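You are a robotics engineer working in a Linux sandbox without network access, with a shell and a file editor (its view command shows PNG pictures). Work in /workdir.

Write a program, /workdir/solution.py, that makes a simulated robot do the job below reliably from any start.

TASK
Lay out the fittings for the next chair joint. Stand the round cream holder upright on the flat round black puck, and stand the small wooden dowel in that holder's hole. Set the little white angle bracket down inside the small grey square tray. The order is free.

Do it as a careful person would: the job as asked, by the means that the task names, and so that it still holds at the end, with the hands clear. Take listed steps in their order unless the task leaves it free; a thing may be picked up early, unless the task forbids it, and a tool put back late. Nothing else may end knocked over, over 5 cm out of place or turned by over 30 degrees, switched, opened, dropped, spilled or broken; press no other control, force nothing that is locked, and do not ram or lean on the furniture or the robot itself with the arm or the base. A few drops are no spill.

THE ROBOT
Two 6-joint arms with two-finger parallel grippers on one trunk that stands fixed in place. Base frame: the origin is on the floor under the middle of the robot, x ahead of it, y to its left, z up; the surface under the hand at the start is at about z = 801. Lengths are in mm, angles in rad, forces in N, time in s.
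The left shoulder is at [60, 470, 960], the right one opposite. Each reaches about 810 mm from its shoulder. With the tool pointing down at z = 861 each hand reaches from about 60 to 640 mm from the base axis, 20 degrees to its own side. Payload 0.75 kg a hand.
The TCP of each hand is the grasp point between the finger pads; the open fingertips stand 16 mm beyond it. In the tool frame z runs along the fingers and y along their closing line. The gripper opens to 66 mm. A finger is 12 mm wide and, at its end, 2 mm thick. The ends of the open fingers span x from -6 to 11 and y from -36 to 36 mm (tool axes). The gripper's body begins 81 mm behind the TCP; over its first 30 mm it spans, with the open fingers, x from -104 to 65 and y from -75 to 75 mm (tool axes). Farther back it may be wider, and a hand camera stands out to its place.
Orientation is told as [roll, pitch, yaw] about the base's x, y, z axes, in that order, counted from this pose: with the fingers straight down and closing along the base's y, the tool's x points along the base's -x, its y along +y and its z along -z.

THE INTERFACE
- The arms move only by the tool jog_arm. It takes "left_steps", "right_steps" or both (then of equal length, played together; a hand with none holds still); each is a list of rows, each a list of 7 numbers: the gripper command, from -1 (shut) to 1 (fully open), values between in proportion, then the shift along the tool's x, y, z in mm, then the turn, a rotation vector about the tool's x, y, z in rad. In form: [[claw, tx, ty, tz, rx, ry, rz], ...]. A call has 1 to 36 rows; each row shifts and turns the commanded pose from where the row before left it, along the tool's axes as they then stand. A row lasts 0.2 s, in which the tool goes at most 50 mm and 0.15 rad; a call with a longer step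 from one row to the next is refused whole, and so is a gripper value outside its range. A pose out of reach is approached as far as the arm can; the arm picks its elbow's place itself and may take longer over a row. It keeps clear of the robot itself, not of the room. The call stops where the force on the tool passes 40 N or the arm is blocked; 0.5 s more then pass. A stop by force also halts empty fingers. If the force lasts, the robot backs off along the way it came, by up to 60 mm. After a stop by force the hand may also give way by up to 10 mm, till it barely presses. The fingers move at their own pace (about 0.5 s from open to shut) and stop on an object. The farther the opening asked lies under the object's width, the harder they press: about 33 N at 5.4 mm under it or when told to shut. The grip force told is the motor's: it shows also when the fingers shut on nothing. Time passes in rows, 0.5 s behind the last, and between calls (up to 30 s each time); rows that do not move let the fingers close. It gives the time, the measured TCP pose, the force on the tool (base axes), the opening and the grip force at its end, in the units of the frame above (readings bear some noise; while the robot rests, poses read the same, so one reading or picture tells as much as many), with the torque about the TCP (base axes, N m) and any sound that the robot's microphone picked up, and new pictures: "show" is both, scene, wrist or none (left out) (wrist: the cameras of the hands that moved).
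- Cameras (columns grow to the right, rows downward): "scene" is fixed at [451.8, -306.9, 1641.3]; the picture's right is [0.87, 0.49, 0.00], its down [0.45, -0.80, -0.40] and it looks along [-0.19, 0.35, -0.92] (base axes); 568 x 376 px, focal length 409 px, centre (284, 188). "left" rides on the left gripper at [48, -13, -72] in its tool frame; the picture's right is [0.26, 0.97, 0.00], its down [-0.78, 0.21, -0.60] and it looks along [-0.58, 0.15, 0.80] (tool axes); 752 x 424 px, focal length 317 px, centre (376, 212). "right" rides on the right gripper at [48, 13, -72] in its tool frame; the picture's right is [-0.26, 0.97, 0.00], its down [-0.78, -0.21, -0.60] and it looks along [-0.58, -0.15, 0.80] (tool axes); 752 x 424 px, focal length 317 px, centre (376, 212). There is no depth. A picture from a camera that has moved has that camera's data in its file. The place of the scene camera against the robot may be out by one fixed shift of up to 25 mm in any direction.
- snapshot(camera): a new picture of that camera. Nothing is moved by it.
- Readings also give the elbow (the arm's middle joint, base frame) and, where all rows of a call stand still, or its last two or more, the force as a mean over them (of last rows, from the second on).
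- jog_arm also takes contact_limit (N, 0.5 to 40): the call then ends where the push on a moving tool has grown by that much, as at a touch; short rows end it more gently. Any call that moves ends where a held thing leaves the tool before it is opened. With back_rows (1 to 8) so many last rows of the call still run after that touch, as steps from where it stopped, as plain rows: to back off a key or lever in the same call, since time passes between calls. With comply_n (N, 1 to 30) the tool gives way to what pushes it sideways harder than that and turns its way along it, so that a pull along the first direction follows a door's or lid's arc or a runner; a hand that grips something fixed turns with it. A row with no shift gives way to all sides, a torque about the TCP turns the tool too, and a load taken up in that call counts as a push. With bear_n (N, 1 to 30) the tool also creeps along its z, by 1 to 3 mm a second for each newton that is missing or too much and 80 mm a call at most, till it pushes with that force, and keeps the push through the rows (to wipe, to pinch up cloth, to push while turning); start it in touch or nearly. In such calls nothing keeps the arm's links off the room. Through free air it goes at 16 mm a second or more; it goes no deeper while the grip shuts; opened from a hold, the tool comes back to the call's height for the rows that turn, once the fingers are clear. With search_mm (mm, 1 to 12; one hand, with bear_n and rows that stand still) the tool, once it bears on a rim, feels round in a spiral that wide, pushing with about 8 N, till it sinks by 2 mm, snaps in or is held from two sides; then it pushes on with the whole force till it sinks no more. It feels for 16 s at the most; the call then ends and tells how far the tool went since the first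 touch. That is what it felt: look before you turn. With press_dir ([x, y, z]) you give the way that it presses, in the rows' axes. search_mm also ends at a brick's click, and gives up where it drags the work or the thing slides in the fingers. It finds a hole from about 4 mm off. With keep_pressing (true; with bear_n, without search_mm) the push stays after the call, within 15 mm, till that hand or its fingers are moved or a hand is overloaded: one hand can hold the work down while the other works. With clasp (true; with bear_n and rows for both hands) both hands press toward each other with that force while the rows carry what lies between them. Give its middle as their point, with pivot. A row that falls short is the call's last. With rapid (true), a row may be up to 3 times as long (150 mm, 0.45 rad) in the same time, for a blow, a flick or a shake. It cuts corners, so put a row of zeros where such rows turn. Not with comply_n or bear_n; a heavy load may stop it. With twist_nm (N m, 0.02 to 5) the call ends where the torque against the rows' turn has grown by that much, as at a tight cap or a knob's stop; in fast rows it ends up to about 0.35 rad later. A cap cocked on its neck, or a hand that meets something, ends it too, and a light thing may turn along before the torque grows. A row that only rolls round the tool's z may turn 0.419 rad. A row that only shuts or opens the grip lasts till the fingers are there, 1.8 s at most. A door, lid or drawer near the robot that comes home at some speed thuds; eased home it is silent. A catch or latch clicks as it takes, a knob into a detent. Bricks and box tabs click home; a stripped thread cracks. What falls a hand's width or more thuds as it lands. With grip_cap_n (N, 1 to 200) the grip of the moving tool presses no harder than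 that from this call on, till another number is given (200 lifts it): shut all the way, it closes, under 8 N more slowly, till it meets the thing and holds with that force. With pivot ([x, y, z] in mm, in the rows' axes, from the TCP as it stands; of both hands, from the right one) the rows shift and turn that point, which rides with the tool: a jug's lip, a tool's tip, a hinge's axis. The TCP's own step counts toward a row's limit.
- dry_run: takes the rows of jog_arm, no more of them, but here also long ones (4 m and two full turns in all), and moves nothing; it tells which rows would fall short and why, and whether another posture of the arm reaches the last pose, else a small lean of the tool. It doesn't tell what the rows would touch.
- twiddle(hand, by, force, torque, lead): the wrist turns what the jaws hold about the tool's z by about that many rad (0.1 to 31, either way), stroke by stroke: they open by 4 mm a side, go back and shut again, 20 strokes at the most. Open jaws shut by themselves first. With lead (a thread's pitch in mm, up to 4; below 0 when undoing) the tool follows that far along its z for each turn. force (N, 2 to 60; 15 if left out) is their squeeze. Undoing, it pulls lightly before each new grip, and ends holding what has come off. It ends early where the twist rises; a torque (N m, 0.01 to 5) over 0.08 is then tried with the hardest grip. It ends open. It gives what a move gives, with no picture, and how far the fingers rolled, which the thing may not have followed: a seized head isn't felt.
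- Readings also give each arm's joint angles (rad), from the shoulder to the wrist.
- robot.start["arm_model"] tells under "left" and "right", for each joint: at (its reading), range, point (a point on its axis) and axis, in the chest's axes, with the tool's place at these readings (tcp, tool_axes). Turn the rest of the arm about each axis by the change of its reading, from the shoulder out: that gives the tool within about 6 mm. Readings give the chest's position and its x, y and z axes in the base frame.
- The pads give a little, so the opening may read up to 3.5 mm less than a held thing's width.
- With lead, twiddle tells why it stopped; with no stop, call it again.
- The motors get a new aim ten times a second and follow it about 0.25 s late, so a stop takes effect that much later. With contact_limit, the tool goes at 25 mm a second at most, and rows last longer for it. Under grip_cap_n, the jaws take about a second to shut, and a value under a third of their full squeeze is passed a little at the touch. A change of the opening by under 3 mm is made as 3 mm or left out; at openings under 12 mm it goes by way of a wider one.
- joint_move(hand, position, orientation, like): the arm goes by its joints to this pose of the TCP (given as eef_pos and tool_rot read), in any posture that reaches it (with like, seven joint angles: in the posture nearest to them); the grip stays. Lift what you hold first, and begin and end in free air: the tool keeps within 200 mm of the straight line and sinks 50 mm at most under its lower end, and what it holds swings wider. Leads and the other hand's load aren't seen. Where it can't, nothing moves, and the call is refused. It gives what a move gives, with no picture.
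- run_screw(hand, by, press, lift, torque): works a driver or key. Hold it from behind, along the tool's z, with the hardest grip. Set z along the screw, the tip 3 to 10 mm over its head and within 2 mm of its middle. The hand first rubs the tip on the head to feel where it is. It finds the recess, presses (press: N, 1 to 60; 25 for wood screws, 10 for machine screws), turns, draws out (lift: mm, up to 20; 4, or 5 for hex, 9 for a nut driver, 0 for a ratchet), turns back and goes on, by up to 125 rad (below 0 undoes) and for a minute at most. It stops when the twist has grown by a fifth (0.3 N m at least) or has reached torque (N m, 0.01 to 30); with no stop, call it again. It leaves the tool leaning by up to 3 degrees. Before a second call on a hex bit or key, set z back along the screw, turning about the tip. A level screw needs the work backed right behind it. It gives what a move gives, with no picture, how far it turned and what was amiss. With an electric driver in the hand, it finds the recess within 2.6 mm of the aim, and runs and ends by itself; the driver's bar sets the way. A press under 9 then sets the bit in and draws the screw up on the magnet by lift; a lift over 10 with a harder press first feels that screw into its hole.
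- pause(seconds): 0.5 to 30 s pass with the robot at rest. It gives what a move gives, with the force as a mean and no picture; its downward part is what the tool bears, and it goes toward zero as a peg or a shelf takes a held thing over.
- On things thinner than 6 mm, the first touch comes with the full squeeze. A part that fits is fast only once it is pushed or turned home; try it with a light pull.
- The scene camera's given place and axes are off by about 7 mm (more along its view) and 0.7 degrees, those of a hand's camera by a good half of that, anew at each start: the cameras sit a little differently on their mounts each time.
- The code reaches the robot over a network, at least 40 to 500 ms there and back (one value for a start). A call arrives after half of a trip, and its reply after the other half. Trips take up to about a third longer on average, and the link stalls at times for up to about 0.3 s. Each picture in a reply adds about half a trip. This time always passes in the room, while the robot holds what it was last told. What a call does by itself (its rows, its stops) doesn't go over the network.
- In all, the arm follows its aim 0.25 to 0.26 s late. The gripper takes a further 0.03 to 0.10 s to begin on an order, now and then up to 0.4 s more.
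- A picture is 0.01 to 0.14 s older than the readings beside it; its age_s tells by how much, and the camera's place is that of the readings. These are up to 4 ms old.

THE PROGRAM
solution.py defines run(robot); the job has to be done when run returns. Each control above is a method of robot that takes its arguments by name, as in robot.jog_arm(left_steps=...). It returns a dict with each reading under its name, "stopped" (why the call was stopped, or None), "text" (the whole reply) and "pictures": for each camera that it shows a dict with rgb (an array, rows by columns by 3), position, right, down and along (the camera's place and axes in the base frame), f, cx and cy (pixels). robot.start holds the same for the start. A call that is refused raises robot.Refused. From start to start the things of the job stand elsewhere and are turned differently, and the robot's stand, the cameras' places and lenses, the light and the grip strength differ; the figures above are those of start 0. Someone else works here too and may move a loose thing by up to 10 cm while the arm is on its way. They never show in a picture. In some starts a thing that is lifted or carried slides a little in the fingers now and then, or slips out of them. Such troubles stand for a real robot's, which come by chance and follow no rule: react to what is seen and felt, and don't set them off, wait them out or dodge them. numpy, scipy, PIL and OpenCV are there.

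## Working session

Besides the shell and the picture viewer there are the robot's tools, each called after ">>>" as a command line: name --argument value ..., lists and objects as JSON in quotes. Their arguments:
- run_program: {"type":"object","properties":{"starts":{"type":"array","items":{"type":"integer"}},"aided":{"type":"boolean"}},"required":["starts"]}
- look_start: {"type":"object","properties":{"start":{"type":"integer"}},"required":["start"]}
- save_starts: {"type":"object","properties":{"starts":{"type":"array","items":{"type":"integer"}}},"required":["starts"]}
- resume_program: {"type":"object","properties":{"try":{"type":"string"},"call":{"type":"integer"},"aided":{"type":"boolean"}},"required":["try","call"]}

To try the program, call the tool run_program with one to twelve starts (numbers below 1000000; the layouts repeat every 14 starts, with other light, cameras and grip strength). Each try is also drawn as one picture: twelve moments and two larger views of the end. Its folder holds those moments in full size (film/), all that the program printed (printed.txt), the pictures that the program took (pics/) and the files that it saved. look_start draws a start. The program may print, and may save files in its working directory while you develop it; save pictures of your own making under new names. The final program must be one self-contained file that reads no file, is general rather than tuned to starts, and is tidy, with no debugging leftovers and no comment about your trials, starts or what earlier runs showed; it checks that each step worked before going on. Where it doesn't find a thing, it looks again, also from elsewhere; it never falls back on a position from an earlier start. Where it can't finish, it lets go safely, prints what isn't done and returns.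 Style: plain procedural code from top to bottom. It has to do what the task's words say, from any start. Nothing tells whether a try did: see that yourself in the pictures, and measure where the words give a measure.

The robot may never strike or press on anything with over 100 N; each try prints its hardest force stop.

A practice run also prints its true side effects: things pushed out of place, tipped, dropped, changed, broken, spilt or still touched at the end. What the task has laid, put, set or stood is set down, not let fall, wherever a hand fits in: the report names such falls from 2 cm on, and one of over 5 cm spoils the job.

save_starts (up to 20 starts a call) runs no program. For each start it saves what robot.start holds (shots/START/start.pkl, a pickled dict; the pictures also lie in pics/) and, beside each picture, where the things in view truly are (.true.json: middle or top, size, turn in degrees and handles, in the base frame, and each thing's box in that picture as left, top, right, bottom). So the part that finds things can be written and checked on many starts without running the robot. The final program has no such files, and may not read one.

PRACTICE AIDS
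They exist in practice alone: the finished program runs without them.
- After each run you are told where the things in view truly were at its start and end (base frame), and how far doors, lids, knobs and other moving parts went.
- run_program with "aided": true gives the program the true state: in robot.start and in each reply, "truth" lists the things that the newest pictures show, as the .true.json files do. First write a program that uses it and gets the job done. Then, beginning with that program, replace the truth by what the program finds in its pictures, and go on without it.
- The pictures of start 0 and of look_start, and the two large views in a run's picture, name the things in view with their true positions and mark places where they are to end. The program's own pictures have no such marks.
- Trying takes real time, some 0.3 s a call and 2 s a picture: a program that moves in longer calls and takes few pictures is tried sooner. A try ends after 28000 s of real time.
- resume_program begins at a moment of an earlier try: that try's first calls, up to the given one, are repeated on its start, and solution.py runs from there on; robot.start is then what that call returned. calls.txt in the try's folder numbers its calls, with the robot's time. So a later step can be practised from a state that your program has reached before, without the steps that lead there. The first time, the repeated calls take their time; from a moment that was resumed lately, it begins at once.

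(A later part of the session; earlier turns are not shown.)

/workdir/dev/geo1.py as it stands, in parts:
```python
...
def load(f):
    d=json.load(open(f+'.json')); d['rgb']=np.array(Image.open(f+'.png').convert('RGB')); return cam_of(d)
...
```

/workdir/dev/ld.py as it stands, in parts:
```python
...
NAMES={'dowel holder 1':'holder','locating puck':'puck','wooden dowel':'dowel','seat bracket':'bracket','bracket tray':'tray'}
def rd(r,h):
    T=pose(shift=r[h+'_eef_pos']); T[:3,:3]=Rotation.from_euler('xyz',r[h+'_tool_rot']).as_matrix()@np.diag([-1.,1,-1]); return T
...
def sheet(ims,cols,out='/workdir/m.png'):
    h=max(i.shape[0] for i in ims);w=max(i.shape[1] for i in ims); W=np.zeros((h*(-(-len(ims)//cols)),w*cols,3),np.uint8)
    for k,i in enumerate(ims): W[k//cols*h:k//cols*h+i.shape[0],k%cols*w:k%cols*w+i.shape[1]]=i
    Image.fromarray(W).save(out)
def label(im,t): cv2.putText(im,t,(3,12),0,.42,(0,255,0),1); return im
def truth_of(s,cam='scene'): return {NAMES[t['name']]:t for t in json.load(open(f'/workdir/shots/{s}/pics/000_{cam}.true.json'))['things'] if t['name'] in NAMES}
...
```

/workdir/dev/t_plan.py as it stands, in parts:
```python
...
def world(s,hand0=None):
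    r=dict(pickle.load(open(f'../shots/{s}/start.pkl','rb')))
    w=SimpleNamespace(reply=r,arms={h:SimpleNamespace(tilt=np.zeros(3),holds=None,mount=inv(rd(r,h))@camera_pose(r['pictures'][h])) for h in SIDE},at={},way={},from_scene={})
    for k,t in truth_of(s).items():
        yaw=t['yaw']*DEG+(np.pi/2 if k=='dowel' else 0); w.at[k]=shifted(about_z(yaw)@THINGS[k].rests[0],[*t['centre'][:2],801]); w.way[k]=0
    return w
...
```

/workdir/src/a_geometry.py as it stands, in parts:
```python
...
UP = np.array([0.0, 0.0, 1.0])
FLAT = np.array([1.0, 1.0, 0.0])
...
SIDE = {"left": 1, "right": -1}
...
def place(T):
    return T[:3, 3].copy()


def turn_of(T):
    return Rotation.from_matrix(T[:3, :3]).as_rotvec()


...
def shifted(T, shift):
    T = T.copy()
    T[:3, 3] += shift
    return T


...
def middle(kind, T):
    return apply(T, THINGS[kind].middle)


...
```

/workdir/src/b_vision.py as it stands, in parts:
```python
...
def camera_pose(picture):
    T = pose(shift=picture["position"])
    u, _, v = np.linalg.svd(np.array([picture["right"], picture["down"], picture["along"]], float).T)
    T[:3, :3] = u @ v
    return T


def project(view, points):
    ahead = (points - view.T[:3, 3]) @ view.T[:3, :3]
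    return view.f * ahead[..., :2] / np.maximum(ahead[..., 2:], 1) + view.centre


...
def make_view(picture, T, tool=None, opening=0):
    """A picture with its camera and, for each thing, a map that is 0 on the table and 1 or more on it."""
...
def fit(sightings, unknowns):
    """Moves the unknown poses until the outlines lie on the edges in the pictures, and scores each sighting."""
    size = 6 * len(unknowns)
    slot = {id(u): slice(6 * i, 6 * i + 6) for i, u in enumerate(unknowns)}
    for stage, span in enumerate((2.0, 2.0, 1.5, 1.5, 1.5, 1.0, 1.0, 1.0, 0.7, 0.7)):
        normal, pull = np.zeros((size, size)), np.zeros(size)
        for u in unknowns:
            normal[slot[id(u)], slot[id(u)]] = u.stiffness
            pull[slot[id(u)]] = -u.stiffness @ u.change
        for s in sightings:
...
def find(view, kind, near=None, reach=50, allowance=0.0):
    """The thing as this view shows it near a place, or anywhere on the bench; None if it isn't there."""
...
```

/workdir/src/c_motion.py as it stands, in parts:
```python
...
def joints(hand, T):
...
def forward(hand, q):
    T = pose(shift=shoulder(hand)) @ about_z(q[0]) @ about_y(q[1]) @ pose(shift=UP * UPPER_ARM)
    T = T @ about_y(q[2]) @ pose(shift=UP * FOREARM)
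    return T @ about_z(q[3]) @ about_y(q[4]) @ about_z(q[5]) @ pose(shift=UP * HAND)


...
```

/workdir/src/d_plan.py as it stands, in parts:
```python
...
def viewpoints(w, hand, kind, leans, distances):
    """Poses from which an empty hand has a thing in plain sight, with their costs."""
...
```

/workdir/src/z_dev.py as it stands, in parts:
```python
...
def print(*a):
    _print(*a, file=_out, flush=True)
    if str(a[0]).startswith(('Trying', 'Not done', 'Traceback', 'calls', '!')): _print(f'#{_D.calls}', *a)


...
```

>>> run_program --starts '[7,8,9,10,11,12,13,14,15,16,17,18]' --aided true

```text
start 7: the program ran to its end; ended at 800 s after 485 calls; force stops 0; side effects: none; picture: runs/015_start7/film.png
truly, at the start (base frame, mm): dowel holder 1 middle [445.0, 120.0, 819.0], turned 10.0 degrees; locating puck middle [519.0, 22.0, 808.0], turned 103.0 degrees; wooden dowel middle [380.0, 150.0, 805.0], turned -90.0 degrees; hole of dowel holder 1 top [445.0, 120.0, 815.0], turned 10.0 degrees; seat bracket middle [357.0, -186.0, 812.0], turned -108.0 degrees; bracket nest top [417.0, -141.0, 806.0], turned 126.0 degrees; bracket tray middle [417.0, -141.0, 809.0], turned 126.0 degrees
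truly, at the end (base frame, mm): dowel holder 1 middle [519.0, 21.0, 833.0], turned 48.0 degrees; locating puck middle [519.0, 22.0, 808.0], turned 103.0 degrees; wooden dowel middle [518.0, 21.0, 849.0], turned 45.0 degrees; hole of dowel holder 1 top [519.0, 21.0, 829.0], turned 48.0 degrees; seat bracket middle [426.0, -144.0, 817.0], turned -145.0 degrees; bracket nest top [425.0, -145.0, 806.0], turned 125.0 degrees; taped riser block middle [552.0, 562.0, 881.0], turned -90.0 degrees; long spacer block middle [520.0, -536.0, 825.0], turned -90.0 degrees; bracket tray middle [425.0, -145.0, 809.0], turned 125.0 degrees
#184 Trying again: the bracket has moved.
#381 Trying again: the bracket won't go to its seat.
#485 calls 485 cpu 26

start 8: the program ran to its end; ended at 407 s after 250 calls; force stops 0; side effects: none; picture: runs/015_start8/film.png
truly, at the start (base frame, mm): dowel holder 1 middle [421.0, 15.0, 819.0], turned -4.0 degrees; locating puck middle [588.0, -57.0, 808.0], turned 24.0 degrees; wooden dowel middle [380.0, 150.0, 805.0], turned -90.0 degrees; hole of dowel holder 1 top [421.0, 15.0, 815.0], turned -4.0 degrees; seat bracket middle [347.0, -75.0, 812.0], turned -44.0 degrees; bracket nest top [439.0, -231.0, 806.0], turned 140.0 degrees; bracket tray middle [439.0, -231.0, 809.0], turned 140.0 degrees
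truly, at the end (base frame, mm): dowel holder 1 middle [588.0, -58.0, 833.0], turned -60.0 degrees; locating puck middle [588.0, -57.0, 808.0], turned 23.0 degrees; wooden dowel middle [588.0, -57.0, 849.0], turned -48.0 degrees; hole of dowel holder 1 top [588.0, -58.0, 829.0], turned -60.0 degrees; seat bracket middle [440.0, -229.0, 817.0], turned -129.0 degrees; bracket nest top [439.0, -231.0, 806.0], turned 141.0 degrees; bracket tray middle [439.0, -231.0, 809.0], turned 141.0 degrees; taped riser block middle [552.0, 562.0, 881.0], turned -90.0 degrees; long spacer block middle [520.0, -536.0, 825.0], turned -90.0 degrees
#170 Trying again: the bracket has moved.
#250 calls 250 cpu 20

start 9: the program ran to its end; ended at 383 s after 234 calls; force stops 0; side effects: none; picture: runs/015_start9/film.png
truly, at the start (base frame, mm): dowel holder 1 middle [354.0, 109.0, 819.0], turned 70.0 degrees; locating puck middle [555.0, 0.0, 808.0], turned 73.0 degrees; wooden dowel middle [430.0, 100.0, 805.0], turned -90.0 degrees; hole of dowel holder 1 top [354.0, 109.0, 815.0], turned 70.0 degrees; seat bracket middle [361.0, -187.0, 812.0], turned -39.0 degrees; bracket nest top [492.0, -124.0, 806.0], turned 94.0 degrees; bracket tray middle [492.0, -124.0, 809.0], turned 94.0 degrees
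truly, at the end (base frame, mm): dowel holder 1 middle [555.0, -1.0, 833.0], turned 152.0 degrees; locating puck middle [555.0, 0.0, 808.0], turned 73.0 degrees; wooden dowel middle [555.0, -1.0, 849.0], turned 51.0 degrees; hole of dowel holder 1 top [555.0, -1.0, 829.0], turned 152.0 degrees; seat bracket middle [490.0, -125.0, 817.0], turned 3.0 degrees; bracket nest top [492.0, -124.0, 806.0], turned 94.0 degrees; taped riser block middle [602.0, 512.0, 881.0], turned -90.0 degrees; long spacer block middle [570.0, -586.0, 825.0], turned -90.0 degrees
#234 calls 234 cpu 16

start 10: the program ran to its end; ended at 481 s after 270 calls; force stops 0; side effects: none; picture: runs/015_start10/film.png
truly, at the start (base frame, mm): dowel holder 1 middle [301.0, 13.0, 819.0], turned 85.0 degrees; locating puck middle [632.0, 30.0, 808.0], turned -34.0 degrees; wooden dowel middle [380.0, 100.0, 805.0], turned -90.0 degrees; hole of dowel holder 1 top [301.0, 13.0, 815.0], turned 85.0 degrees; seat bracket middle [306.0, -198.0, 812.0], turned 72.0 degrees; bracket nest top [389.0, -259.0, 806.0], turned 84.0 degrees; bracket tray middle [389.0, -259.0, 809.0], turned 84.0 degrees
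truly, at the end (base frame, mm): dowel holder 1 middle [632.0, 29.0, 833.0], turned 168.0 degrees; locating puck middle [632.0, 29.0, 808.0], turned -34.0 degrees; wooden dowel middle [632.0, 30.0, 849.0], turned 22.0 degrees; hole of dowel holder 1 top [632.0, 29.0, 829.0], turned 168.0 degrees; seat bracket middle [390.0, -258.0, 817.0], turned 84.0 degrees; bracket nest top [389.0, -259.0, 806.0], turned 84.0 degrees; bracket tray middle [389.0, -259.0, 809.0], turned 84.0 degrees; taped riser block middle [552.0, 512.0, 881.0], turned -90.0 degrees; long spacer block middle [520.0, -586.0, 825.0], turned -90.0 degrees
#253 Trying again: no grip brings the bracket to the tray.
#270 calls 270 cpu 20

start 11: the program ran to its end; ended at 655 s after 356 calls; force stops 0; side effects: none; picture: runs/015_start11/film.png
truly, at the start (base frame, mm): dowel holder 1 middle [279.0, 2.0, 819.0], turned 77.0 degrees; locating puck middle [531.0, -70.0, 808.0], turned -124.0 degrees; wooden dowel middle [380.0, 100.0, 805.0], turned -90.0 degrees; hole of dowel holder 1 top [279.0, 2.0, 815.0], turned 77.0 degrees; seat bracket middle [324.0, -216.0, 812.0], turned -2.0 degrees; bracket nest top [414.0, -89.0, 806.0], turned -86.0 degrees; bracket tray middle [414.0, -89.0, 809.0], turned -86.0 degrees
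truly, at the end (base frame, mm): dowel holder 1 middle [532.0, -69.0, 833.0], turned 26.0 degrees; locating puck middle [531.0, -70.0, 808.0], turned -124.0 degrees; wooden dowel middle [532.0, -69.0, 849.0], turned -168.0 degrees; hole of dowel holder 1 top [532.0, -69.0, 829.0], turned 26.0 degrees; seat bracket middle [417.0, -91.0, 817.0], turned 6.0 degrees; bracket nest top [414.0, -88.0, 806.0], turned -85.0 degrees; taped riser block middle [552.0, 512.0, 881.0], turned -90.0 degrees; long spacer block middle [520.0, -586.0, 825.0], turned -90.0 degrees
#199 Trying again: the tray has moved.
#258 Trying again: the tray has moved.
#356 calls 356 cpu 27

start 12: the program ran to its end; ended at 352 s after 199 calls; force stops 8, the hardest at 47 N; side effects: none; picture: runs/015_start12/film.png
truly, at the start (base frame, mm): dowel holder 1 middle [330.0, 94.0, 819.0], turned -9.0 degrees; locating puck middle [621.0, -35.0, 808.0], turned -7.0 degrees; wooden dowel middle [430.0, 200.0, 805.0], turned -90.0 degrees; hole of dowel holder 1 top [330.0, 94.0, 815.0], turned -9.0 degrees; seat bracket middle [357.0, -174.0, 812.0], turned -90.0 degrees; bracket nest top [399.0, -48.0, 806.0], turned -5.0 degrees; bracket tray middle [399.0, -48.0, 809.0], turned -5.0 degrees
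truly, at the end (base frame, mm): dowel holder 1 middle [622.0, -33.0, 833.0], turned -66.0 degrees; locating puck middle [621.0, -35.0, 808.0], turned -7.0 degrees; wooden dowel middle [623.0, -34.0, 849.0], turned -117.0 degrees; hole of dowel holder 1 top [622.0, -33.0, 829.0], turned -66.0 degrees; seat bracket middle [357.0, -174.0, 812.0], turned -90.0 degrees; bracket nest top [399.0, -48.0, 806.0], turned -5.0 degrees; long spacer block middle [570.0, -486.0, 825.0], turned -90.0 degrees; taped riser block middle [602.0, 612.0, 881.0], turned -90.0 degrees
#166 Trying again: the right arm stopped: stopped in row 7 (right hand): the force on the tool passed its limit at 42 N (the readings are from after the stop); the commanded pose is now the measured one.
#171 Trying again: the right arm stopped: stopped in row 7 (right hand): the force on the tool passed its limit at 44 N (the readings are from after the stop); the commanded pose is now the measured one.
#177 Trying again: the right arm stopped: stopped in row 7 (right hand): the force on the tool passed its limit at 47 N (the readings are from after the stop); the commanded pose is now the measured one.
#179 Trying again: the right arm stopped: stopped in row 5 (right hand): the force on the tool passed its limit at 40 N (the readings are from after the stop); the commanded pose is now the measured one.
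#183 Trying again: the right arm stopped: stopped in row 7 (right hand): the force on the tool passed its limit at 43 N (the readings are from after the stop); the commanded pose is now the measured one.
#185 Trying again: the right arm stopped: stopped in row 5 (right hand): the force on the tool passed its limit at 40 N (the readings are from after the stop); the commanded pose is now the measured one.
#189 Trying again: the right arm stopped: stopped in row 7 (right hand): the force on the tool passed its limit at 40 N (the readings are from after the stop); the commanded pose is now the measured one.
#195 Trying again: the right arm stopped: stopped in row 9 (right hand): the force on the tool passed its limit at 40 N (the readings are from after the stop); the commanded pose is now the measured one.
#199 Not done: the holder does not stand on the puck.
#199 Not done: the bracket is not in the tray.
#199 calls 199 cpu 48

start 13: the program ran to its end; ended at 1271 s after 602 calls; force stops 1, the hardest at 46 N; side effects: none; picture: runs/015_start13/film.png
truly, at the start (base frame, mm): dowel holder 1 middle [494.0, -26.0, 819.0], turned -106.0 degrees; locating puck middle [538.0, 83.0, 808.0], turned -82.0 degrees; wooden dowel middle [430.0, 200.0, 805.0], turned -90.0 degrees; hole of dowel holder 1 top [494.0, -26.0, 815.0], turned -106.0 degrees; seat bracket middle [414.0, -86.0, 812.0], turned 43.0 degrees; bracket nest top [360.0, -23.0, 806.0], turned 154.0 degrees; bracket tray middle [360.0, -23.0, 809.0], turned 154.0 degrees
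truly, at the end (base frame, mm): dowel holder 1 middle [539.0, 82.0, 833.0], turned -120.0 degrees; locating puck middle [538.0, 83.0, 808.0], turned -82.0 degrees; wooden dowel middle [539.0, 81.0, 849.0], turned -47.0 degrees; hole of dowel holder 1 top [539.0, 82.0, 829.0], turned -120.0 degrees; seat bracket middle [414.0, -86.0, 812.0], turned 43.0 degrees; bracket nest top [360.0, -23.0, 806.0], turned 154.0 degrees; long spacer block middle [570.0, -486.0, 825.0], turned -90.0 degrees; taped riser block middle [602.0, 612.0, 881.0], turned -90.0 degrees
#6 Trying again: the right arm stopped: stopped in row 7 (right hand): the force on the tool passed its limit at 46 N (the readings are from after the stop); the commanded pose is now the measured one.
#232 Trying again: the dowel is not where it was seen.
#356 Trying again: the bracket's pose stays unclear.
#409 Trying again: the bracket is not in the fingers.
#458 Trying again: the bracket's pose stays unclear.
#504 Trying again: the bracket's pose stays unclear.
#546 Trying again: the bracket is not in the fingers.
#595 Trying again: the bracket's pose stays unclear.
#602 Not done: the bracket is not in the tray.
#602 calls 602 cpu 82

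start 14: the program ran to its end; ended at 506 s after 373 calls; force stops 0; side effects: none; picture: runs/015_start14/film.png
truly, at the start (base frame, mm): dowel holder 1 middle [322.0, 64.0, 819.0], turned -50.0 degrees; locating puck middle [520.0, -93.0, 808.0], turned -9.0 degrees; wooden dowel middle [380.0, 150.0, 805.0], turned -90.0 degrees; hole of dowel holder 1 top [322.0, 64.0, 815.0], turned -50.0 degrees; seat bracket middle [362.0, -256.0, 812.0], turned -108.0 degrees; bracket nest top [441.0, -238.0, 806.0], turned -15.0 degrees; bracket tray middle [441.0, -238.0, 809.0], turned -15.0 degrees
truly, at the end (base frame, mm): dowel holder 1 middle [523.0, -91.0, 833.0], turned -54.0 degrees; locating puck middle [520.0, -93.0, 808.0], turned -9.0 degrees; wooden dowel middle [523.0, -90.0, 849.0], turned -27.0 degrees; hole of dowel holder 1 top [523.0, -91.0, 829.0], turned -54.0 degrees; seat bracket middle [442.0, -238.0, 817.0], turned -104.0 degrees; bracket nest top [441.0, -238.0, 806.0], turned -15.0 degrees; bracket tray middle [441.0, -238.0, 809.0], turned -15.0 degrees; taped riser block middle [552.0, 562.0, 881.0], turned -90.0 degrees; long spacer block middle [520.0, -536.0, 825.0], turned -90.0 degrees
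#373 calls 373 cpu 19

start 15: the program ran to its end; ended at 606 s after 402 calls; force stops 0; side effects: none; picture: runs/015_start15/film.png
truly, at the start (base frame, mm): dowel holder 1 middle [400.0, 77.0, 819.0], turned -159.0 degrees; locating puck middle [584.0, 7.0, 808.0], turned 131.0 degrees; wooden dowel middle [380.0, 150.0, 805.0], turned -90.0 degrees; hole of dowel holder 1 top [400.0, 77.0, 815.0], turned -159.0 degrees; seat bracket middle [235.0, -171.0, 812.0], turned -83.0 degrees; bracket nest top [396.0, -74.0, 806.0], turned 20.0 degrees; bracket tray middle [396.0, -74.0, 809.0], turned 20.0 degrees
truly, at the end (base frame, mm): dowel holder 1 middle [586.0, 6.0, 833.0], turned -110.0 degrees; locating puck middle [584.0, 6.0, 808.0], turned 131.0 degrees; wooden dowel middle [587.0, 6.0, 849.0], turned 22.0 degrees; hole of dowel holder 1 top [586.0, 6.0, 829.0], turned -110.0 degrees; seat bracket middle [401.0, -72.0, 817.0], turned 20.0 degrees; bracket nest top [396.0, -74.0, 806.0], turned 21.0 degrees; long spacer block middle [520.0, -536.0, 825.0], turned -90.0 degrees; taped riser block middle [552.0, 562.0, 881.0], turned -90.0 degrees
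#11 Trying again: the dowel is not where it was seen.
#402 calls 402 cpu 20

start 16: the program ran to its end; ended at 827 s after 496 calls; force stops 0; side effects: none; picture: runs/015_start16/film.png
truly, at the start (base frame, mm): dowel holder 1 middle [399.0, -82.0, 819.0], turned 19.0 degrees; locating puck middle [528.0, -36.0, 808.0], turned -91.0 degrees; wooden dowel middle [430.0, 100.0, 805.0], turned -90.0 degrees; hole of dowel holder 1 top [399.0, -82.0, 815.0], turned 19.0 degrees; seat bracket middle [381.0, -310.0, 812.0], turned -87.0 degrees; bracket nest top [481.0, -134.0, 806.0], turned -115.0 degrees; bracket tray middle [481.0, -134.0, 809.0], turned -115.0 degrees
truly, at the end (base frame, mm): dowel holder 1 middle [529.0, -37.0, 833.0], turned 48.0 degrees; locating puck middle [528.0, -37.0, 808.0], turned -91.0 degrees; wooden dowel middle [529.0, -37.0, 849.0], turned 72.0 degrees; hole of dowel holder 1 top [529.0, -37.0, 829.0], turned 48.0 degrees; seat bracket middle [484.0, -138.0, 817.0], turned -22.0 degrees; bracket nest top [482.0, -134.0, 806.0], turned -114.0 degrees; long spacer block middle [570.0, -586.0, 825.0], turned -90.0 degrees
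#496 calls 496 cpu 23

start 17: the program ran to its end; ended at 908 s after 515 calls; force stops 2, the hardest at 40 N; side effects: none; picture: runs/015_start17/film.png
truly, at the start (base frame, mm): dowel holder 1 middle [309.0, 88.0, 819.0], turned 79.0 degrees; locating puck middle [623.0, -37.0, 808.0], turned -105.0 degrees; wooden dowel middle [380.0, 150.0, 805.0], turned -90.0 degrees; hole of dowel holder 1 top [309.0, 88.0, 815.0], turned 79.0 degrees; seat bracket middle [224.0, -194.0, 812.0], turned -95.0 degrees; bracket nest top [407.0, -49.0, 806.0], turned -68.0 degrees; bracket tray middle [407.0, -49.0, 809.0], turned -68.0 degrees
truly, at the end (base frame, mm): dowel holder 1 middle [624.0, -36.0, 833.0], turned 26.0 degrees; locating puck middle [623.0, -37.0, 808.0], turned -105.0 degrees; wooden dowel middle [625.0, -37.0, 849.0], turned 144.0 degrees; hole of dowel holder 1 top [624.0, -36.0, 829.0], turned 26.0 degrees; seat bracket middle [405.0, -48.0, 817.0], turned -67.0 degrees; bracket nest top [407.0, -49.0, 806.0], turned -68.0 degrees; taped riser block middle [552.0, 562.0, 881.0], turned -90.0 degrees; long spacer block middle [520.0, -536.0, 825.0], turned -90.0 degrees
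#40 Trying again: the right hand can't see the holder.
#100 Trying again: the right hand can't see the holder.
#309 Trying again: the right arm stopped: stopped in row 3 (right hand): the force on the tool passed its limit at 40 N (the readings are from after the stop); the commanded pose is now the measured one.
#398 Trying again: the left arm stopped: stopped in row 6 (right hand): the force on the tool passed its limit at 40 N (the readings are from after the stop); the commanded pose is now the measured one.
#405 Trying again: the right arm stopped: out of reach.
#426 Trying again: the bracket has moved.
#515 calls 515 cpu 41

start 18: the program ran to its end; ended at 625 s after 376 calls; force stops 0; side effects: none; picture: runs/015_start18/film.png
truly, at the start (base frame, mm): dowel holder 1 middle [390.0, 73.0, 819.0], turned 82.0 degrees; locating puck middle [586.0, 1.0, 808.0], turned -32.0 degrees; wooden dowel middle [430.0, 150.0, 805.0], turned -90.0 degrees; hole of dowel holder 1 top [390.0, 73.0, 815.0], turned 82.0 degrees; seat bracket middle [504.0, -198.0, 812.0], turned -146.0 degrees; bracket nest top [439.0, -18.0, 806.0], turned -62.0 degrees; bracket tray middle [439.0, -18.0, 809.0], turned -62.0 degrees
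truly, at the end (base frame, mm): dowel holder 1 middle [587.0, 1.0, 833.0], turned 151.0 degrees; locating puck middle [586.0, 1.0, 808.0], turned -32.0 degrees; wooden dowel middle [587.0, 2.0, 849.0], turned 68.0 degrees; hole of dowel holder 1 top [587.0, 1.0, 829.0], turned 151.0 degrees; seat bracket middle [436.0, -17.0, 817.0], turned -61.0 degrees; bracket nest top [438.0, -18.0, 806.0], turned -62.0 degrees; taped riser block middle [602.0, 562.0, 881.0], turned -90.0 degrees; long spacer block middle [570.0, -536.0, 825.0], turned -90.0 degrees
#198 Trying again: the tray has moved.
#267 Trying again: the tray has moved.
#376 calls 376 cpu 41
```

```bash
cd /workdir; grep -n "" runs/015_start12/dev.txt | sed -n '/#160 /,/#199/p' | cut -c1-190 | head -50; echo; head -20 runs/015_start13/dev.txt | cut -c1-200; echo; grep -B6 -A3 "#309 t\|#398 t\|#405 t" runs/015_start17/dev.txt | cut -c1-260
```

```text
154:   #160 t=265 l  2 p [ 253.9  422.2 1085. ] F [-5.9  2.3 -6.1] w 65.8  move<travel<park
155:   #161 t=268 r 10 p [613.  -32.8 969. ] F [-3.6 -2.5 -8.7] w 66.1  move<travel<park
156:   #162 t=275 r 33 p [ 252.8 -424.5 1089.9] F [10.6  3.6  6.7] w 66.1  travel<park<survey
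157:   #163 t=276 r  2 p [ 254.4 -424.5 1084.1] F [-4.4 -2.5 -3.5] w 66.1  move<travel<park
158:   #164 t=277 r  2 p [ 253.7 -421.8 1083.1] F [ -8.7  -2.2 -10.4] w 66.1  move<travel<park
159:  find #165 scene holder 0.1s 0.99 way 0 [614.5 -26.8 818.5] tilt [-0.  0.  0.] true [622. -33. 833.] err [ -7.5   6.2 -14.5] survey<next_job
160:  find #165 scene dowel 0.3s NONE survey<next_job
161:  find #165 scene tray 0.7s 1.00 way 0 [391.  -39.9 809. ] tilt [-0. -0.  0.] true [399. -48. 809.] err [-8.   8.1  0. ] survey<next_job
162:  find #165 scene bracket 2.5s 0.99 way 0 [ 348.8 -166.   812. ] tilt [ 0. -0.  0.] true [ 357. -174.  812.] err [-8.2  8.   0. ] survey<next_job
163:  find #165 scene puck 0.5s NONE survey<next_job
164:> inspect holder
165:   #166 t=284 r 29 p [ 281.8 -402.3 1079.5] F [-2.9  5.2  3.6] w 66.1 stopped in row 7 (right hand): the force on the tool passed its limit at 42 N (the readings are from after the stop)
166:chest axes: [[1.0, 0.0004, 0.0003], [-0.0004, 1.0, -0.0002], [-0.0003, 0.0002, 1.0]]
167:stops so far: 1, the hardest at 42 N
168:stopped in row 7 (right hand): the force on the tool passed its limit at 42 N (the readings are from after the stop); the commanded pose is now the measured one
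169:Trying again: the right arm stopped: stopped in row 7 (right hand): the force on the tool passed its limit at 42 N (the readings are from after the stop); the commanded pose is now the m
170:> next_job
171:   #167 t=285 r  4 p [ 251.7 -425.8 1085.7] F [11.2  1.2  6. ] w 66.1  travel<park<survey
172:   #168 t=286 r  2 p [ 254.4 -424.3 1083. ] F [-5.1 -2.9 -0.6] w 66.1  move<travel<park
173:   #169 t=287 r  2 p [ 254.4 -422.2 1082. ] F [ -8.4  -1.  -10.3] w 66.1  move<travel<park
174:  find #170 scene holder 0.1s 0.99 way 0 [614.6 -26.9 818.5] tilt [-0.  0. -0.] true [622. -33. 833.] err [ -7.4   6.1 -14.5] survey<next_job
175:  find #170 scene dowel 0.3s NONE survey<next_job
176:  find #170 scene tray 0.8s 1.00 way 0 [391.  -39.9 809. ] tilt [-0. -0.  0.] true [399. -48. 809.] err [-8.   8.1  0. ] survey<next_job
177:  find #170 scene bracket 2.7s 0.99 way 0 [ 348.8 -166.   812. ] tilt [ 0. -0.  0.] true [ 357. -174.  812.] err [-8.2  8.   0. ] survey<next_job
178:  find #170 scene puck 0.5s NONE survey<next_job
179:> inspect holder
180:   #171 t=294 r 29 p [ 281.6 -402.8 1078. ] F [-5.3  4.9  3.7] w 66.1 stopped in row 7 (right hand): the force on the tool passed its limit at 44 N (the readings are from after the stop)
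181:chest axes: [[1.0, 0.0003, 0.0003], [-0.0003, 1.0, -0.0001], [-0.0003, 0.0001, 1.0]]
182:stops so far: 2, the hardest at 44 N
183:stopped in row 7 (right hand): the force on the tool passed its limit at 44 N (the readings are from after the stop); the commanded pose is now the measured one
184:Trying again: the right arm stopped: stopped in row 7 (right hand): the force on the tool passed its limit at 44 N (the readings are from after the stop); the commanded pose is now the m
185:> next_job
186:   #172 t=295 r  4 p [ 251.2 -427.6 1083.8] F [11.   3.   5.8] w 66.1  travel<park<survey
187:   #173 t=296 r  3 p [ 253.3 -425.  1082.9] F [-9.5 -2.2 -7.9] w 66.1  move<travel<park
188:   #174 t=297 r  2 p [ 255.1 -424.1 1082.9] F [-5.9 -3.2 -6.6] w 66.1  move<travel<park
189:   #175 t=298 r  2 p [ 254.8 -422.9 1084.7] F [ 0.5  2.1 -8.1] w 66.1  move<travel<park
190:  find #176 scene holder 0.1s 0.99 way 0 [614.5 -26.8 818.5] tilt [-0.  0. -0.] true [622. -33. 833.] err [ -7.5   6.2 -14.5] survey<next_job
191:  find #176 scene dowel 0.3s NONE survey<next_job
192:  find #176 scene tray 0.8s 1.00 way 0 [391.  -39.9 809. ] tilt [-0. -0.  0.] true [399. -48. 809.] err [-8.   8.1  0. ] survey<next_job
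193:  find #176 scene bracket 2.6s 0.99 way 0 [ 348.8 -165.9  812. ] tilt [ 0. -0.  0.] true [ 357. -174.  812.] err [-8.2  8.1  0. ] survey<next_job
194:  find #176 scene puck 0.5s NONE survey<next_job
195:> inspect holder
196:   #177 t=305 r 29 p [ 279.6 -407.9 1081.7] F [-3.7  2.7  6. ] w 66.1 stopped in row 7 (right hand): the force on the tool passed its limit at 47 N (the readings are from after the stop)
197:chest axes: [[1.0, 0.0004, 0.0002], [-0.0004, 1.0, -0.0001], [-0.0002, 0.0001, 1.0]]
198:stops so far: 3, the hardest at 47 N
199:stopped in row 7 (right hand): the force on the tool passed its limit at 47 N (the readings are from after the stop); the commanded pose is now the measured one
200:Trying again: the right arm stopped: stopped in row 7 (right hand): the force on the tool passed its limit at 47 N (the readings are from after the stop); the commanded pose is now the m
201:> next_job
202:  find #178 scene holder 0.1s 0.99 way 0 [614.6 -26.9 818.5] tilt [-0.  0. -0.] true [622. -33. 833.] err [ -7.4   6.1 -14.5] survey<next_job
203:  find #178 scene dowel 0.3s NONE survey<next_job

  fit #0 fingers 0.96 | [-4.1 -0.8  7.4][0.  0.  0.2] find_mount
  fit #0 fingers 0.97 | [ 1.5  3.7 -2.4][ 0.1  0.1 -0.2] find_mount
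> next_job
   #1 t=4 l 16 p [ 254.   421.4 1087.7] F [10.6 -4.5  6.4] w 66.0  travel<park<survey
   #2 t=5 l  2 p [ 255.3  420.6 1084.2] F [0.7 0.  4.9] w 66.0  move<travel<park
   #3 t=10 r 19 p [ 252.4 -421.1 1086.9] F [10.2  4.   5.9] w 66.0  travel<park<survey
   #4 t=11 r  2 p [ 253.6 -421.6 1084.5] F [-6.5 -3.9 -7.3] w 66.0  move<travel<park
  find #5 scene holder 0.1s 0.98 way 0 [471.7 -38.4 818.5] tilt [-0. -0. -0.] true [494. -26. 819.] err [-22.3 -12.4  -0.5] survey<next_job
  find #5 scene dowel 0.3s 0.99 way 0 [409.  185.8 805. ] tilt [-0.  0. -0.] true [430. 200. 805.] err [-21.  -14.2  -0. ] survey<next_job
  find #5 scene tray 0.3s 1.00 way 0 [338.3 -34.7 809. ] tilt [ 0.  0. -0.] true [360. -23. 809.] err [-21.7 -11.7  -0. ] survey<next_job
  find #5 scene bracket 0.4s 0.99 way 0 [391.8 -97.6 812. ] tilt [ 0. -0. -0.] true [414. -86. 812.] err [-22.2 -11.6   0. ] survey<next_job
  find #5 scene puck 0.3s 0.90 way 0 [515.1  69.  808. ] tilt [0. 0. 0.] true [538.  83. 808.] err [-22.9 -14.    0. ] survey<next_job
> inspect holder
   #6 t=15 r 25 p [ 286.7 -389.9 1072.3] F [ 6.9  2.9 -0.7] w 66.0 stopped in row 7 (right hand): the force on the tool passed its limit at 46 N (the readings are from after the stop); the commanded p
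chest axes: [[1.0, -0.0001, -0.0001], [0.0001, 1.0, 0.0], [0.0001, 0.0, 1.0]]
stops so far: 1, the hardest at 46 N
stopped in row 7 (right hand): the force on the tool passed its limit at 46 N (the readings are from after the stop); the commanded pose is now the measured one
Trying again: the right arm stopped: stopped in row 7 (right hand): the force on the tool passed its limit at 46 N (the readings are from after the stop); the commanded pose is now the measured one.
> next_job
   #7 t=16 r  4 p [ 238.  -426.9 1094. ] F [9.9 1.4 5.4] w 66.0  travel<park<survey

  fit #308 holder 0.93 #308 holder 0.00 #308 puck 0.76 #308 puck 0.99 | [-0.2  0.1  0.4][ 0.8 -0.9 -0.1] [-8.  -2.7 -3.6][0.2 0.1 0.8] [-7.5 -2.8 -8.2][0.1 0.3 0.2] watch<put
       holder [637.  -36.3 852. ] true [635. -29. 847.] err [ 2.  -7.3  5. ]
       puck [628.4 -39.8 808.8] true [623. -37. 808.] err [ 5.4 -2.8  0.8]
  fit #308 holder 0.91 #308 holder 0.70 #308 puck 0.73 #308 puck 0.99 | [ 0.8  1.2 -0.5][ 0.6 -0.8 -0. ] [-10.5  -5.3  -1.2][ 0.5 -0.2 -0.2] [-8.3 -8.  -7.4][ 1.1  0.  -0.1] watch<put
       holder [637.9 -35.3 851.1] true [635. -29. 847.] err [ 2.9 -6.3  4.1]
       puck [625.9 -42.4 811.2] true [623. -37. 808.] err [ 2.9 -5.4  3.2]
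   #309 t=525 r  4 p [630.5 -41.5 868.8] F [-30.3 -17.8   0.5] w 24.6 stopped in row 3 (right hand): the force on the tool passed its limit at 40 N (the readings are from after the stop); the commanded pose is now the measured one move<put 43]
chest position: [0.2, -0.1, 960.1]
chest axes: [[1.0, 0.0, 0.0], [0.0, 1.0, 0.0], [0.0, 0.0, 1.0]]
stops so far: 1, the hardest at 40 N
--
   #393 t=680 r  1 p [625.3 -43.2 854.4] F [-26.8 -17.4   0.7] w 24.2  command<release<put
   #394 t=681 r  1 p [626.3 -43.  855.5] F [5.1 3.4 2.5] w 31.2  set_opening<release<put
   #395 t=682 r  1 p [626.3 -43.4 855. ] F [ 0.4 -1.2  2.7] w 49.1  set_opening<release<put
   #396 t=685 r 10 p [626.3 -43.3 885.2] F [-3.4 -2.  -9. ] w 49.1  move<release<put
   #397 t=686 r  1 p [627.3 -42.7 888.8] F [20.9 13.3 -3.4] w 65.9  set_opening<release<put
> next_job
   #398 t=688 l 10 p [535.5  91.9 929.5] F [ 4.  -3.1  6.1] w 65.9 stopped in row 6 (right hand): the force on the tool passed its limit at 40 N (the readings are from after the stop); the commanded pose is now the measured one move<travel<park 65]
chest position: [0.2, -0.1, 960.1]
chest axes: [[1.0, 0.0, 0.0], [0.0, 1.0, 0.0], [0.0, 0.0, 1.0]]
stops so far: 2, the hardest at 40 N
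--
   #399 t=690 l  6 p [533.   94.4 946.2] F [ -1.8   0.6 -10.8] w 65.9  move<travel<park
   #400 t=691 l  4 p [534.5  92.  957.6] F [ 3.1 -2.6 -7.5] w 65.9  move<travel<park
   #401 t=692 l  3 p [535.6  91.7 963.9] F [ -1.9  -0.4 -10.1] w 65.9  move<travel<park
   #402 t=699 l 27 p [ 252.5  424.7 1085.5] F [11.  -4.2  6.8] w 65.9  travel<park<survey
   #403 t=700 l  2 p [ 256.1  421.6 1082. ] F [-9.   3.4 -9.2] w 65.9  move<travel<park
   #404 t=702 r 11 p [627.9 -42.3 943.5] F [-16.2 -10.4  -1.4] w 65.9  move<travel<park
   #405 t=704 r  5 p [628.2 -42.8 955.1] F [ 1.2 -0.3  1.4] w 65.9  move<travel<park proached as far as the arm can: row 3 (row 3: the arm is stretched; short by 10.0 mm and 0.017 rad)
right joints allow a turn about the tool's z of: [3.142, -2.793]
chest position: [0.2, -0.1, 960.1]
chest axes: [[1.0, 0.0, 0.0], [0.0, 1.0, 0.0], [0.0, 0.0, 1.0]]
```

```bash
cd /workdir/dev; cat > d6.py <<'E'
from ld import *
def jac(h,q):
    T=forward(h,q); J=np.zeros((6,6))
    for i in range(6):
        d=np.zeros(6); d[i]=1e-5; U=forward(h,q+d); J[:3,i]=(place(U)-place(T))/1e-5/1000; J[3:,i]=turn_of(U@inv(T))/1e-5
    return J
if __name__=='__main__':
  for run in sorted(glob.glob('../runs/015_*')):
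    L=pickle.load(open(run+'/log.pkl','rb')); out=[]
    for h in SIDE:
        tau=[]
        for e in L:
            r=e['reply']; q=joints(h,rd(r,h)); tau.append(jac(h,q).T@np.r_[r[h+'_contact_force'],r[h+'_ft_torque']])
        out.append(abs(np.array(tau)).max(0))
    print(run[-8:],*out)
  for run,call in (('015_start12',165),('015_start13',5),('015_start9',5)):
    L=pickle.load(open(f'../runs/{run}/log.pkl','rb')); e=[e for e in L if e['call']==call and e['cam']=='scene'][0]
    from t_plan import world
    w=world(int(run.split('start')[1])); 
    if call>100: w.at['holder']=shifted(w.at['puck'],UP*0); del w.at['dowel'],w.at['puck']
    c,h,T=min([(c,h,T) for h in SIDE for c,T in viewpoints(w,h,'holder',(40,32,48),(190,240,300))],key=lambda o:o[0])
    a=joints(h,rd(e['reply'],h)); b=joints(h,T); print(run,h,a,b,e['reply'][h+'_joint angles'],e['reply'][h+'_elbow'])
E
python3 d6.py
```

```text
_start10 [3.32 3.71 3.78 0.98 3.34 0.13] [0.97 3.37 4.53 0.7  2.71 0.11]
_start11 [3.1  3.25 3.64 1.47 3.24 0.07] [1.39 3.84 6.55 0.78 4.5  0.14]
_start12 [2.23 3.79 3.6  1.09 2.73 0.09] [1.45 3.21 5.42 0.59 3.56 0.83]
_start13 [3.08 5.34 5.   0.9  3.55 0.09] [1.47 3.19 5.93 0.82 3.87 0.1 ]
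_start14 [2.73 3.84 4.17 1.23 3.33 0.08] [1.54 3.26 5.64 0.62 3.41 0.08]
_start15 [2.59 4.38 5.72 1.21 3.85 0.13] [1.16 3.77 6.41 0.7  4.81 0.07]
_start16 [3.12 5.11 2.87 0.93 2.48 0.1 ] [1.71 3.29 6.14 0.75 4.39 0.13]
_start17 [2.17 3.58 5.58 1.04 3.81 0.09] [2.2  4.08 5.57 0.77 4.52 0.13]
_start18 [2.13 4.4  4.25 1.   2.79 0.13] [1.95 3.72 6.26 0.42 4.59 0.07]
5_start7 [1.84 4.49 5.14 0.83 3.46 0.07] [1.7  4.03 5.21 0.47 3.96 0.07]
5_start8 [2.19 3.77 4.07 0.73 2.75 0.07] [1.18 5.86 6.81 0.74 4.55 0.09]
5_start9 [2.27 4.34 5.65 1.11 3.46 0.1 ] [0.65 4.29 3.8  0.61 2.98 0.09]
015_start12 right [ 0.23 -0.33  1.79  0.01  1.68  0.24] [ 0.55  0.86  1.13  0.47  0.54 -0.71] [0.234, -0.522, 0.0, 1.981, 0.009, 1.686, 0.239] [-34.9, -493.0, 1250.1]
015_start13 right [ 0.23 -0.33  1.78  0.01  1.69  0.23] [ 0.49  0.82  1.21  0.8   0.93 -1.53] [0.234, -0.525, 0.0, 1.979, 0.012, 1.686, 0.232] [-36.1, -493.1, 1249.0]
015_start9 left [-0.24 -0.33  1.78 -0.01  1.69 -0.24] [-0.41  0.57  1.65 -0.83  1.06  2.  ] [0.237, -0.527, 0.0, 1.977, 0.009, 1.688, 0.236] [-36.0, 493.1, 1248.9]
```

View /workdir/runs/015_start12/film.png

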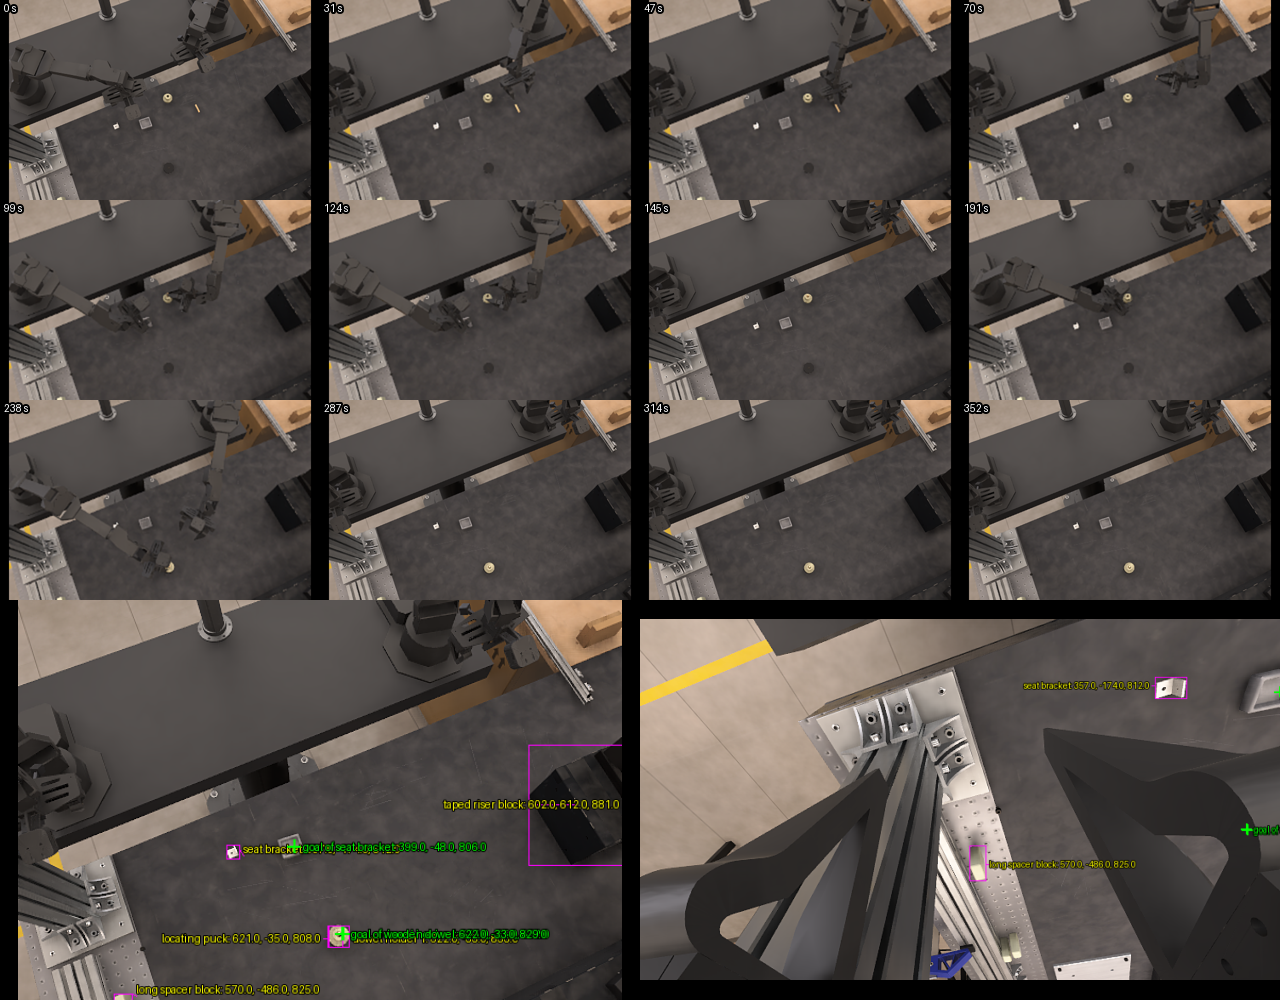

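```bash
cd /workdir/dev; cat > d7.py <<'E'
from ld import *
ims=[]
for s in (12,0,2,10,13,26):
    r=pickle.load(open(f'../shots/{s}/start.pkl','rb')); p=r['pictures']['scene']; v=make_view(p,camera_pose(p)); tr=truth_of(s)
    off=np.median([middle(k,f.T)-tr[k]['centre'] for k in ('holder','tray','dowel') for f in [find(v,k)] if f and k in tr],0)*FLAT
    v.T=shifted(v.T,-off)
    th={t['name']:t for t in json.load(open(f'/workdir/shots/{s}/pics/000_scene.true.json'))['things']}
    print(s,place(v.T),{k:t.get('centre') for k,t in th.items() if k not in NAMES and 'hole' not in k})
    sc=3; im=cv2.resize(p['rgb'],None,fx=sc,fy=sc,interpolation=cv2.INTER_CUBIC)
    for x in range(200,701,50):
        for y in range(-650,-299,50):
            u=((project(v,np.array([x,y,815.]))+.5)*sc).astype(int); cv2.circle(im,tuple(u),2,(255,0,0),-1)
            if x%100==0 and y%100==0: cv2.putText(im,f'{x},{y}',tuple(u+3),0,.4,(0,255,0),1)
    ims.append(label(im[500:1128,:530].copy(),str(s)))
sheet(ims,3)
E
python3 d7.py
```

```text
12 [ 714.83 -122.39 2012.1 ] {'bracket nest': None}
0 [ 421.49 -294.81 1641.3 ] {'bracket nest': None}
2 [ 560.53 -101.71 1656.9 ] {'bracket nest': None}
10 [  60.87 -109.34 1692.  ] {'bracket nest': None}
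13 [ 433.78  -44.23 1660.1 ] {'bracket nest': None}
26 [ 242.05 -151.42 2058.6 ] {'bracket nest': None}
```

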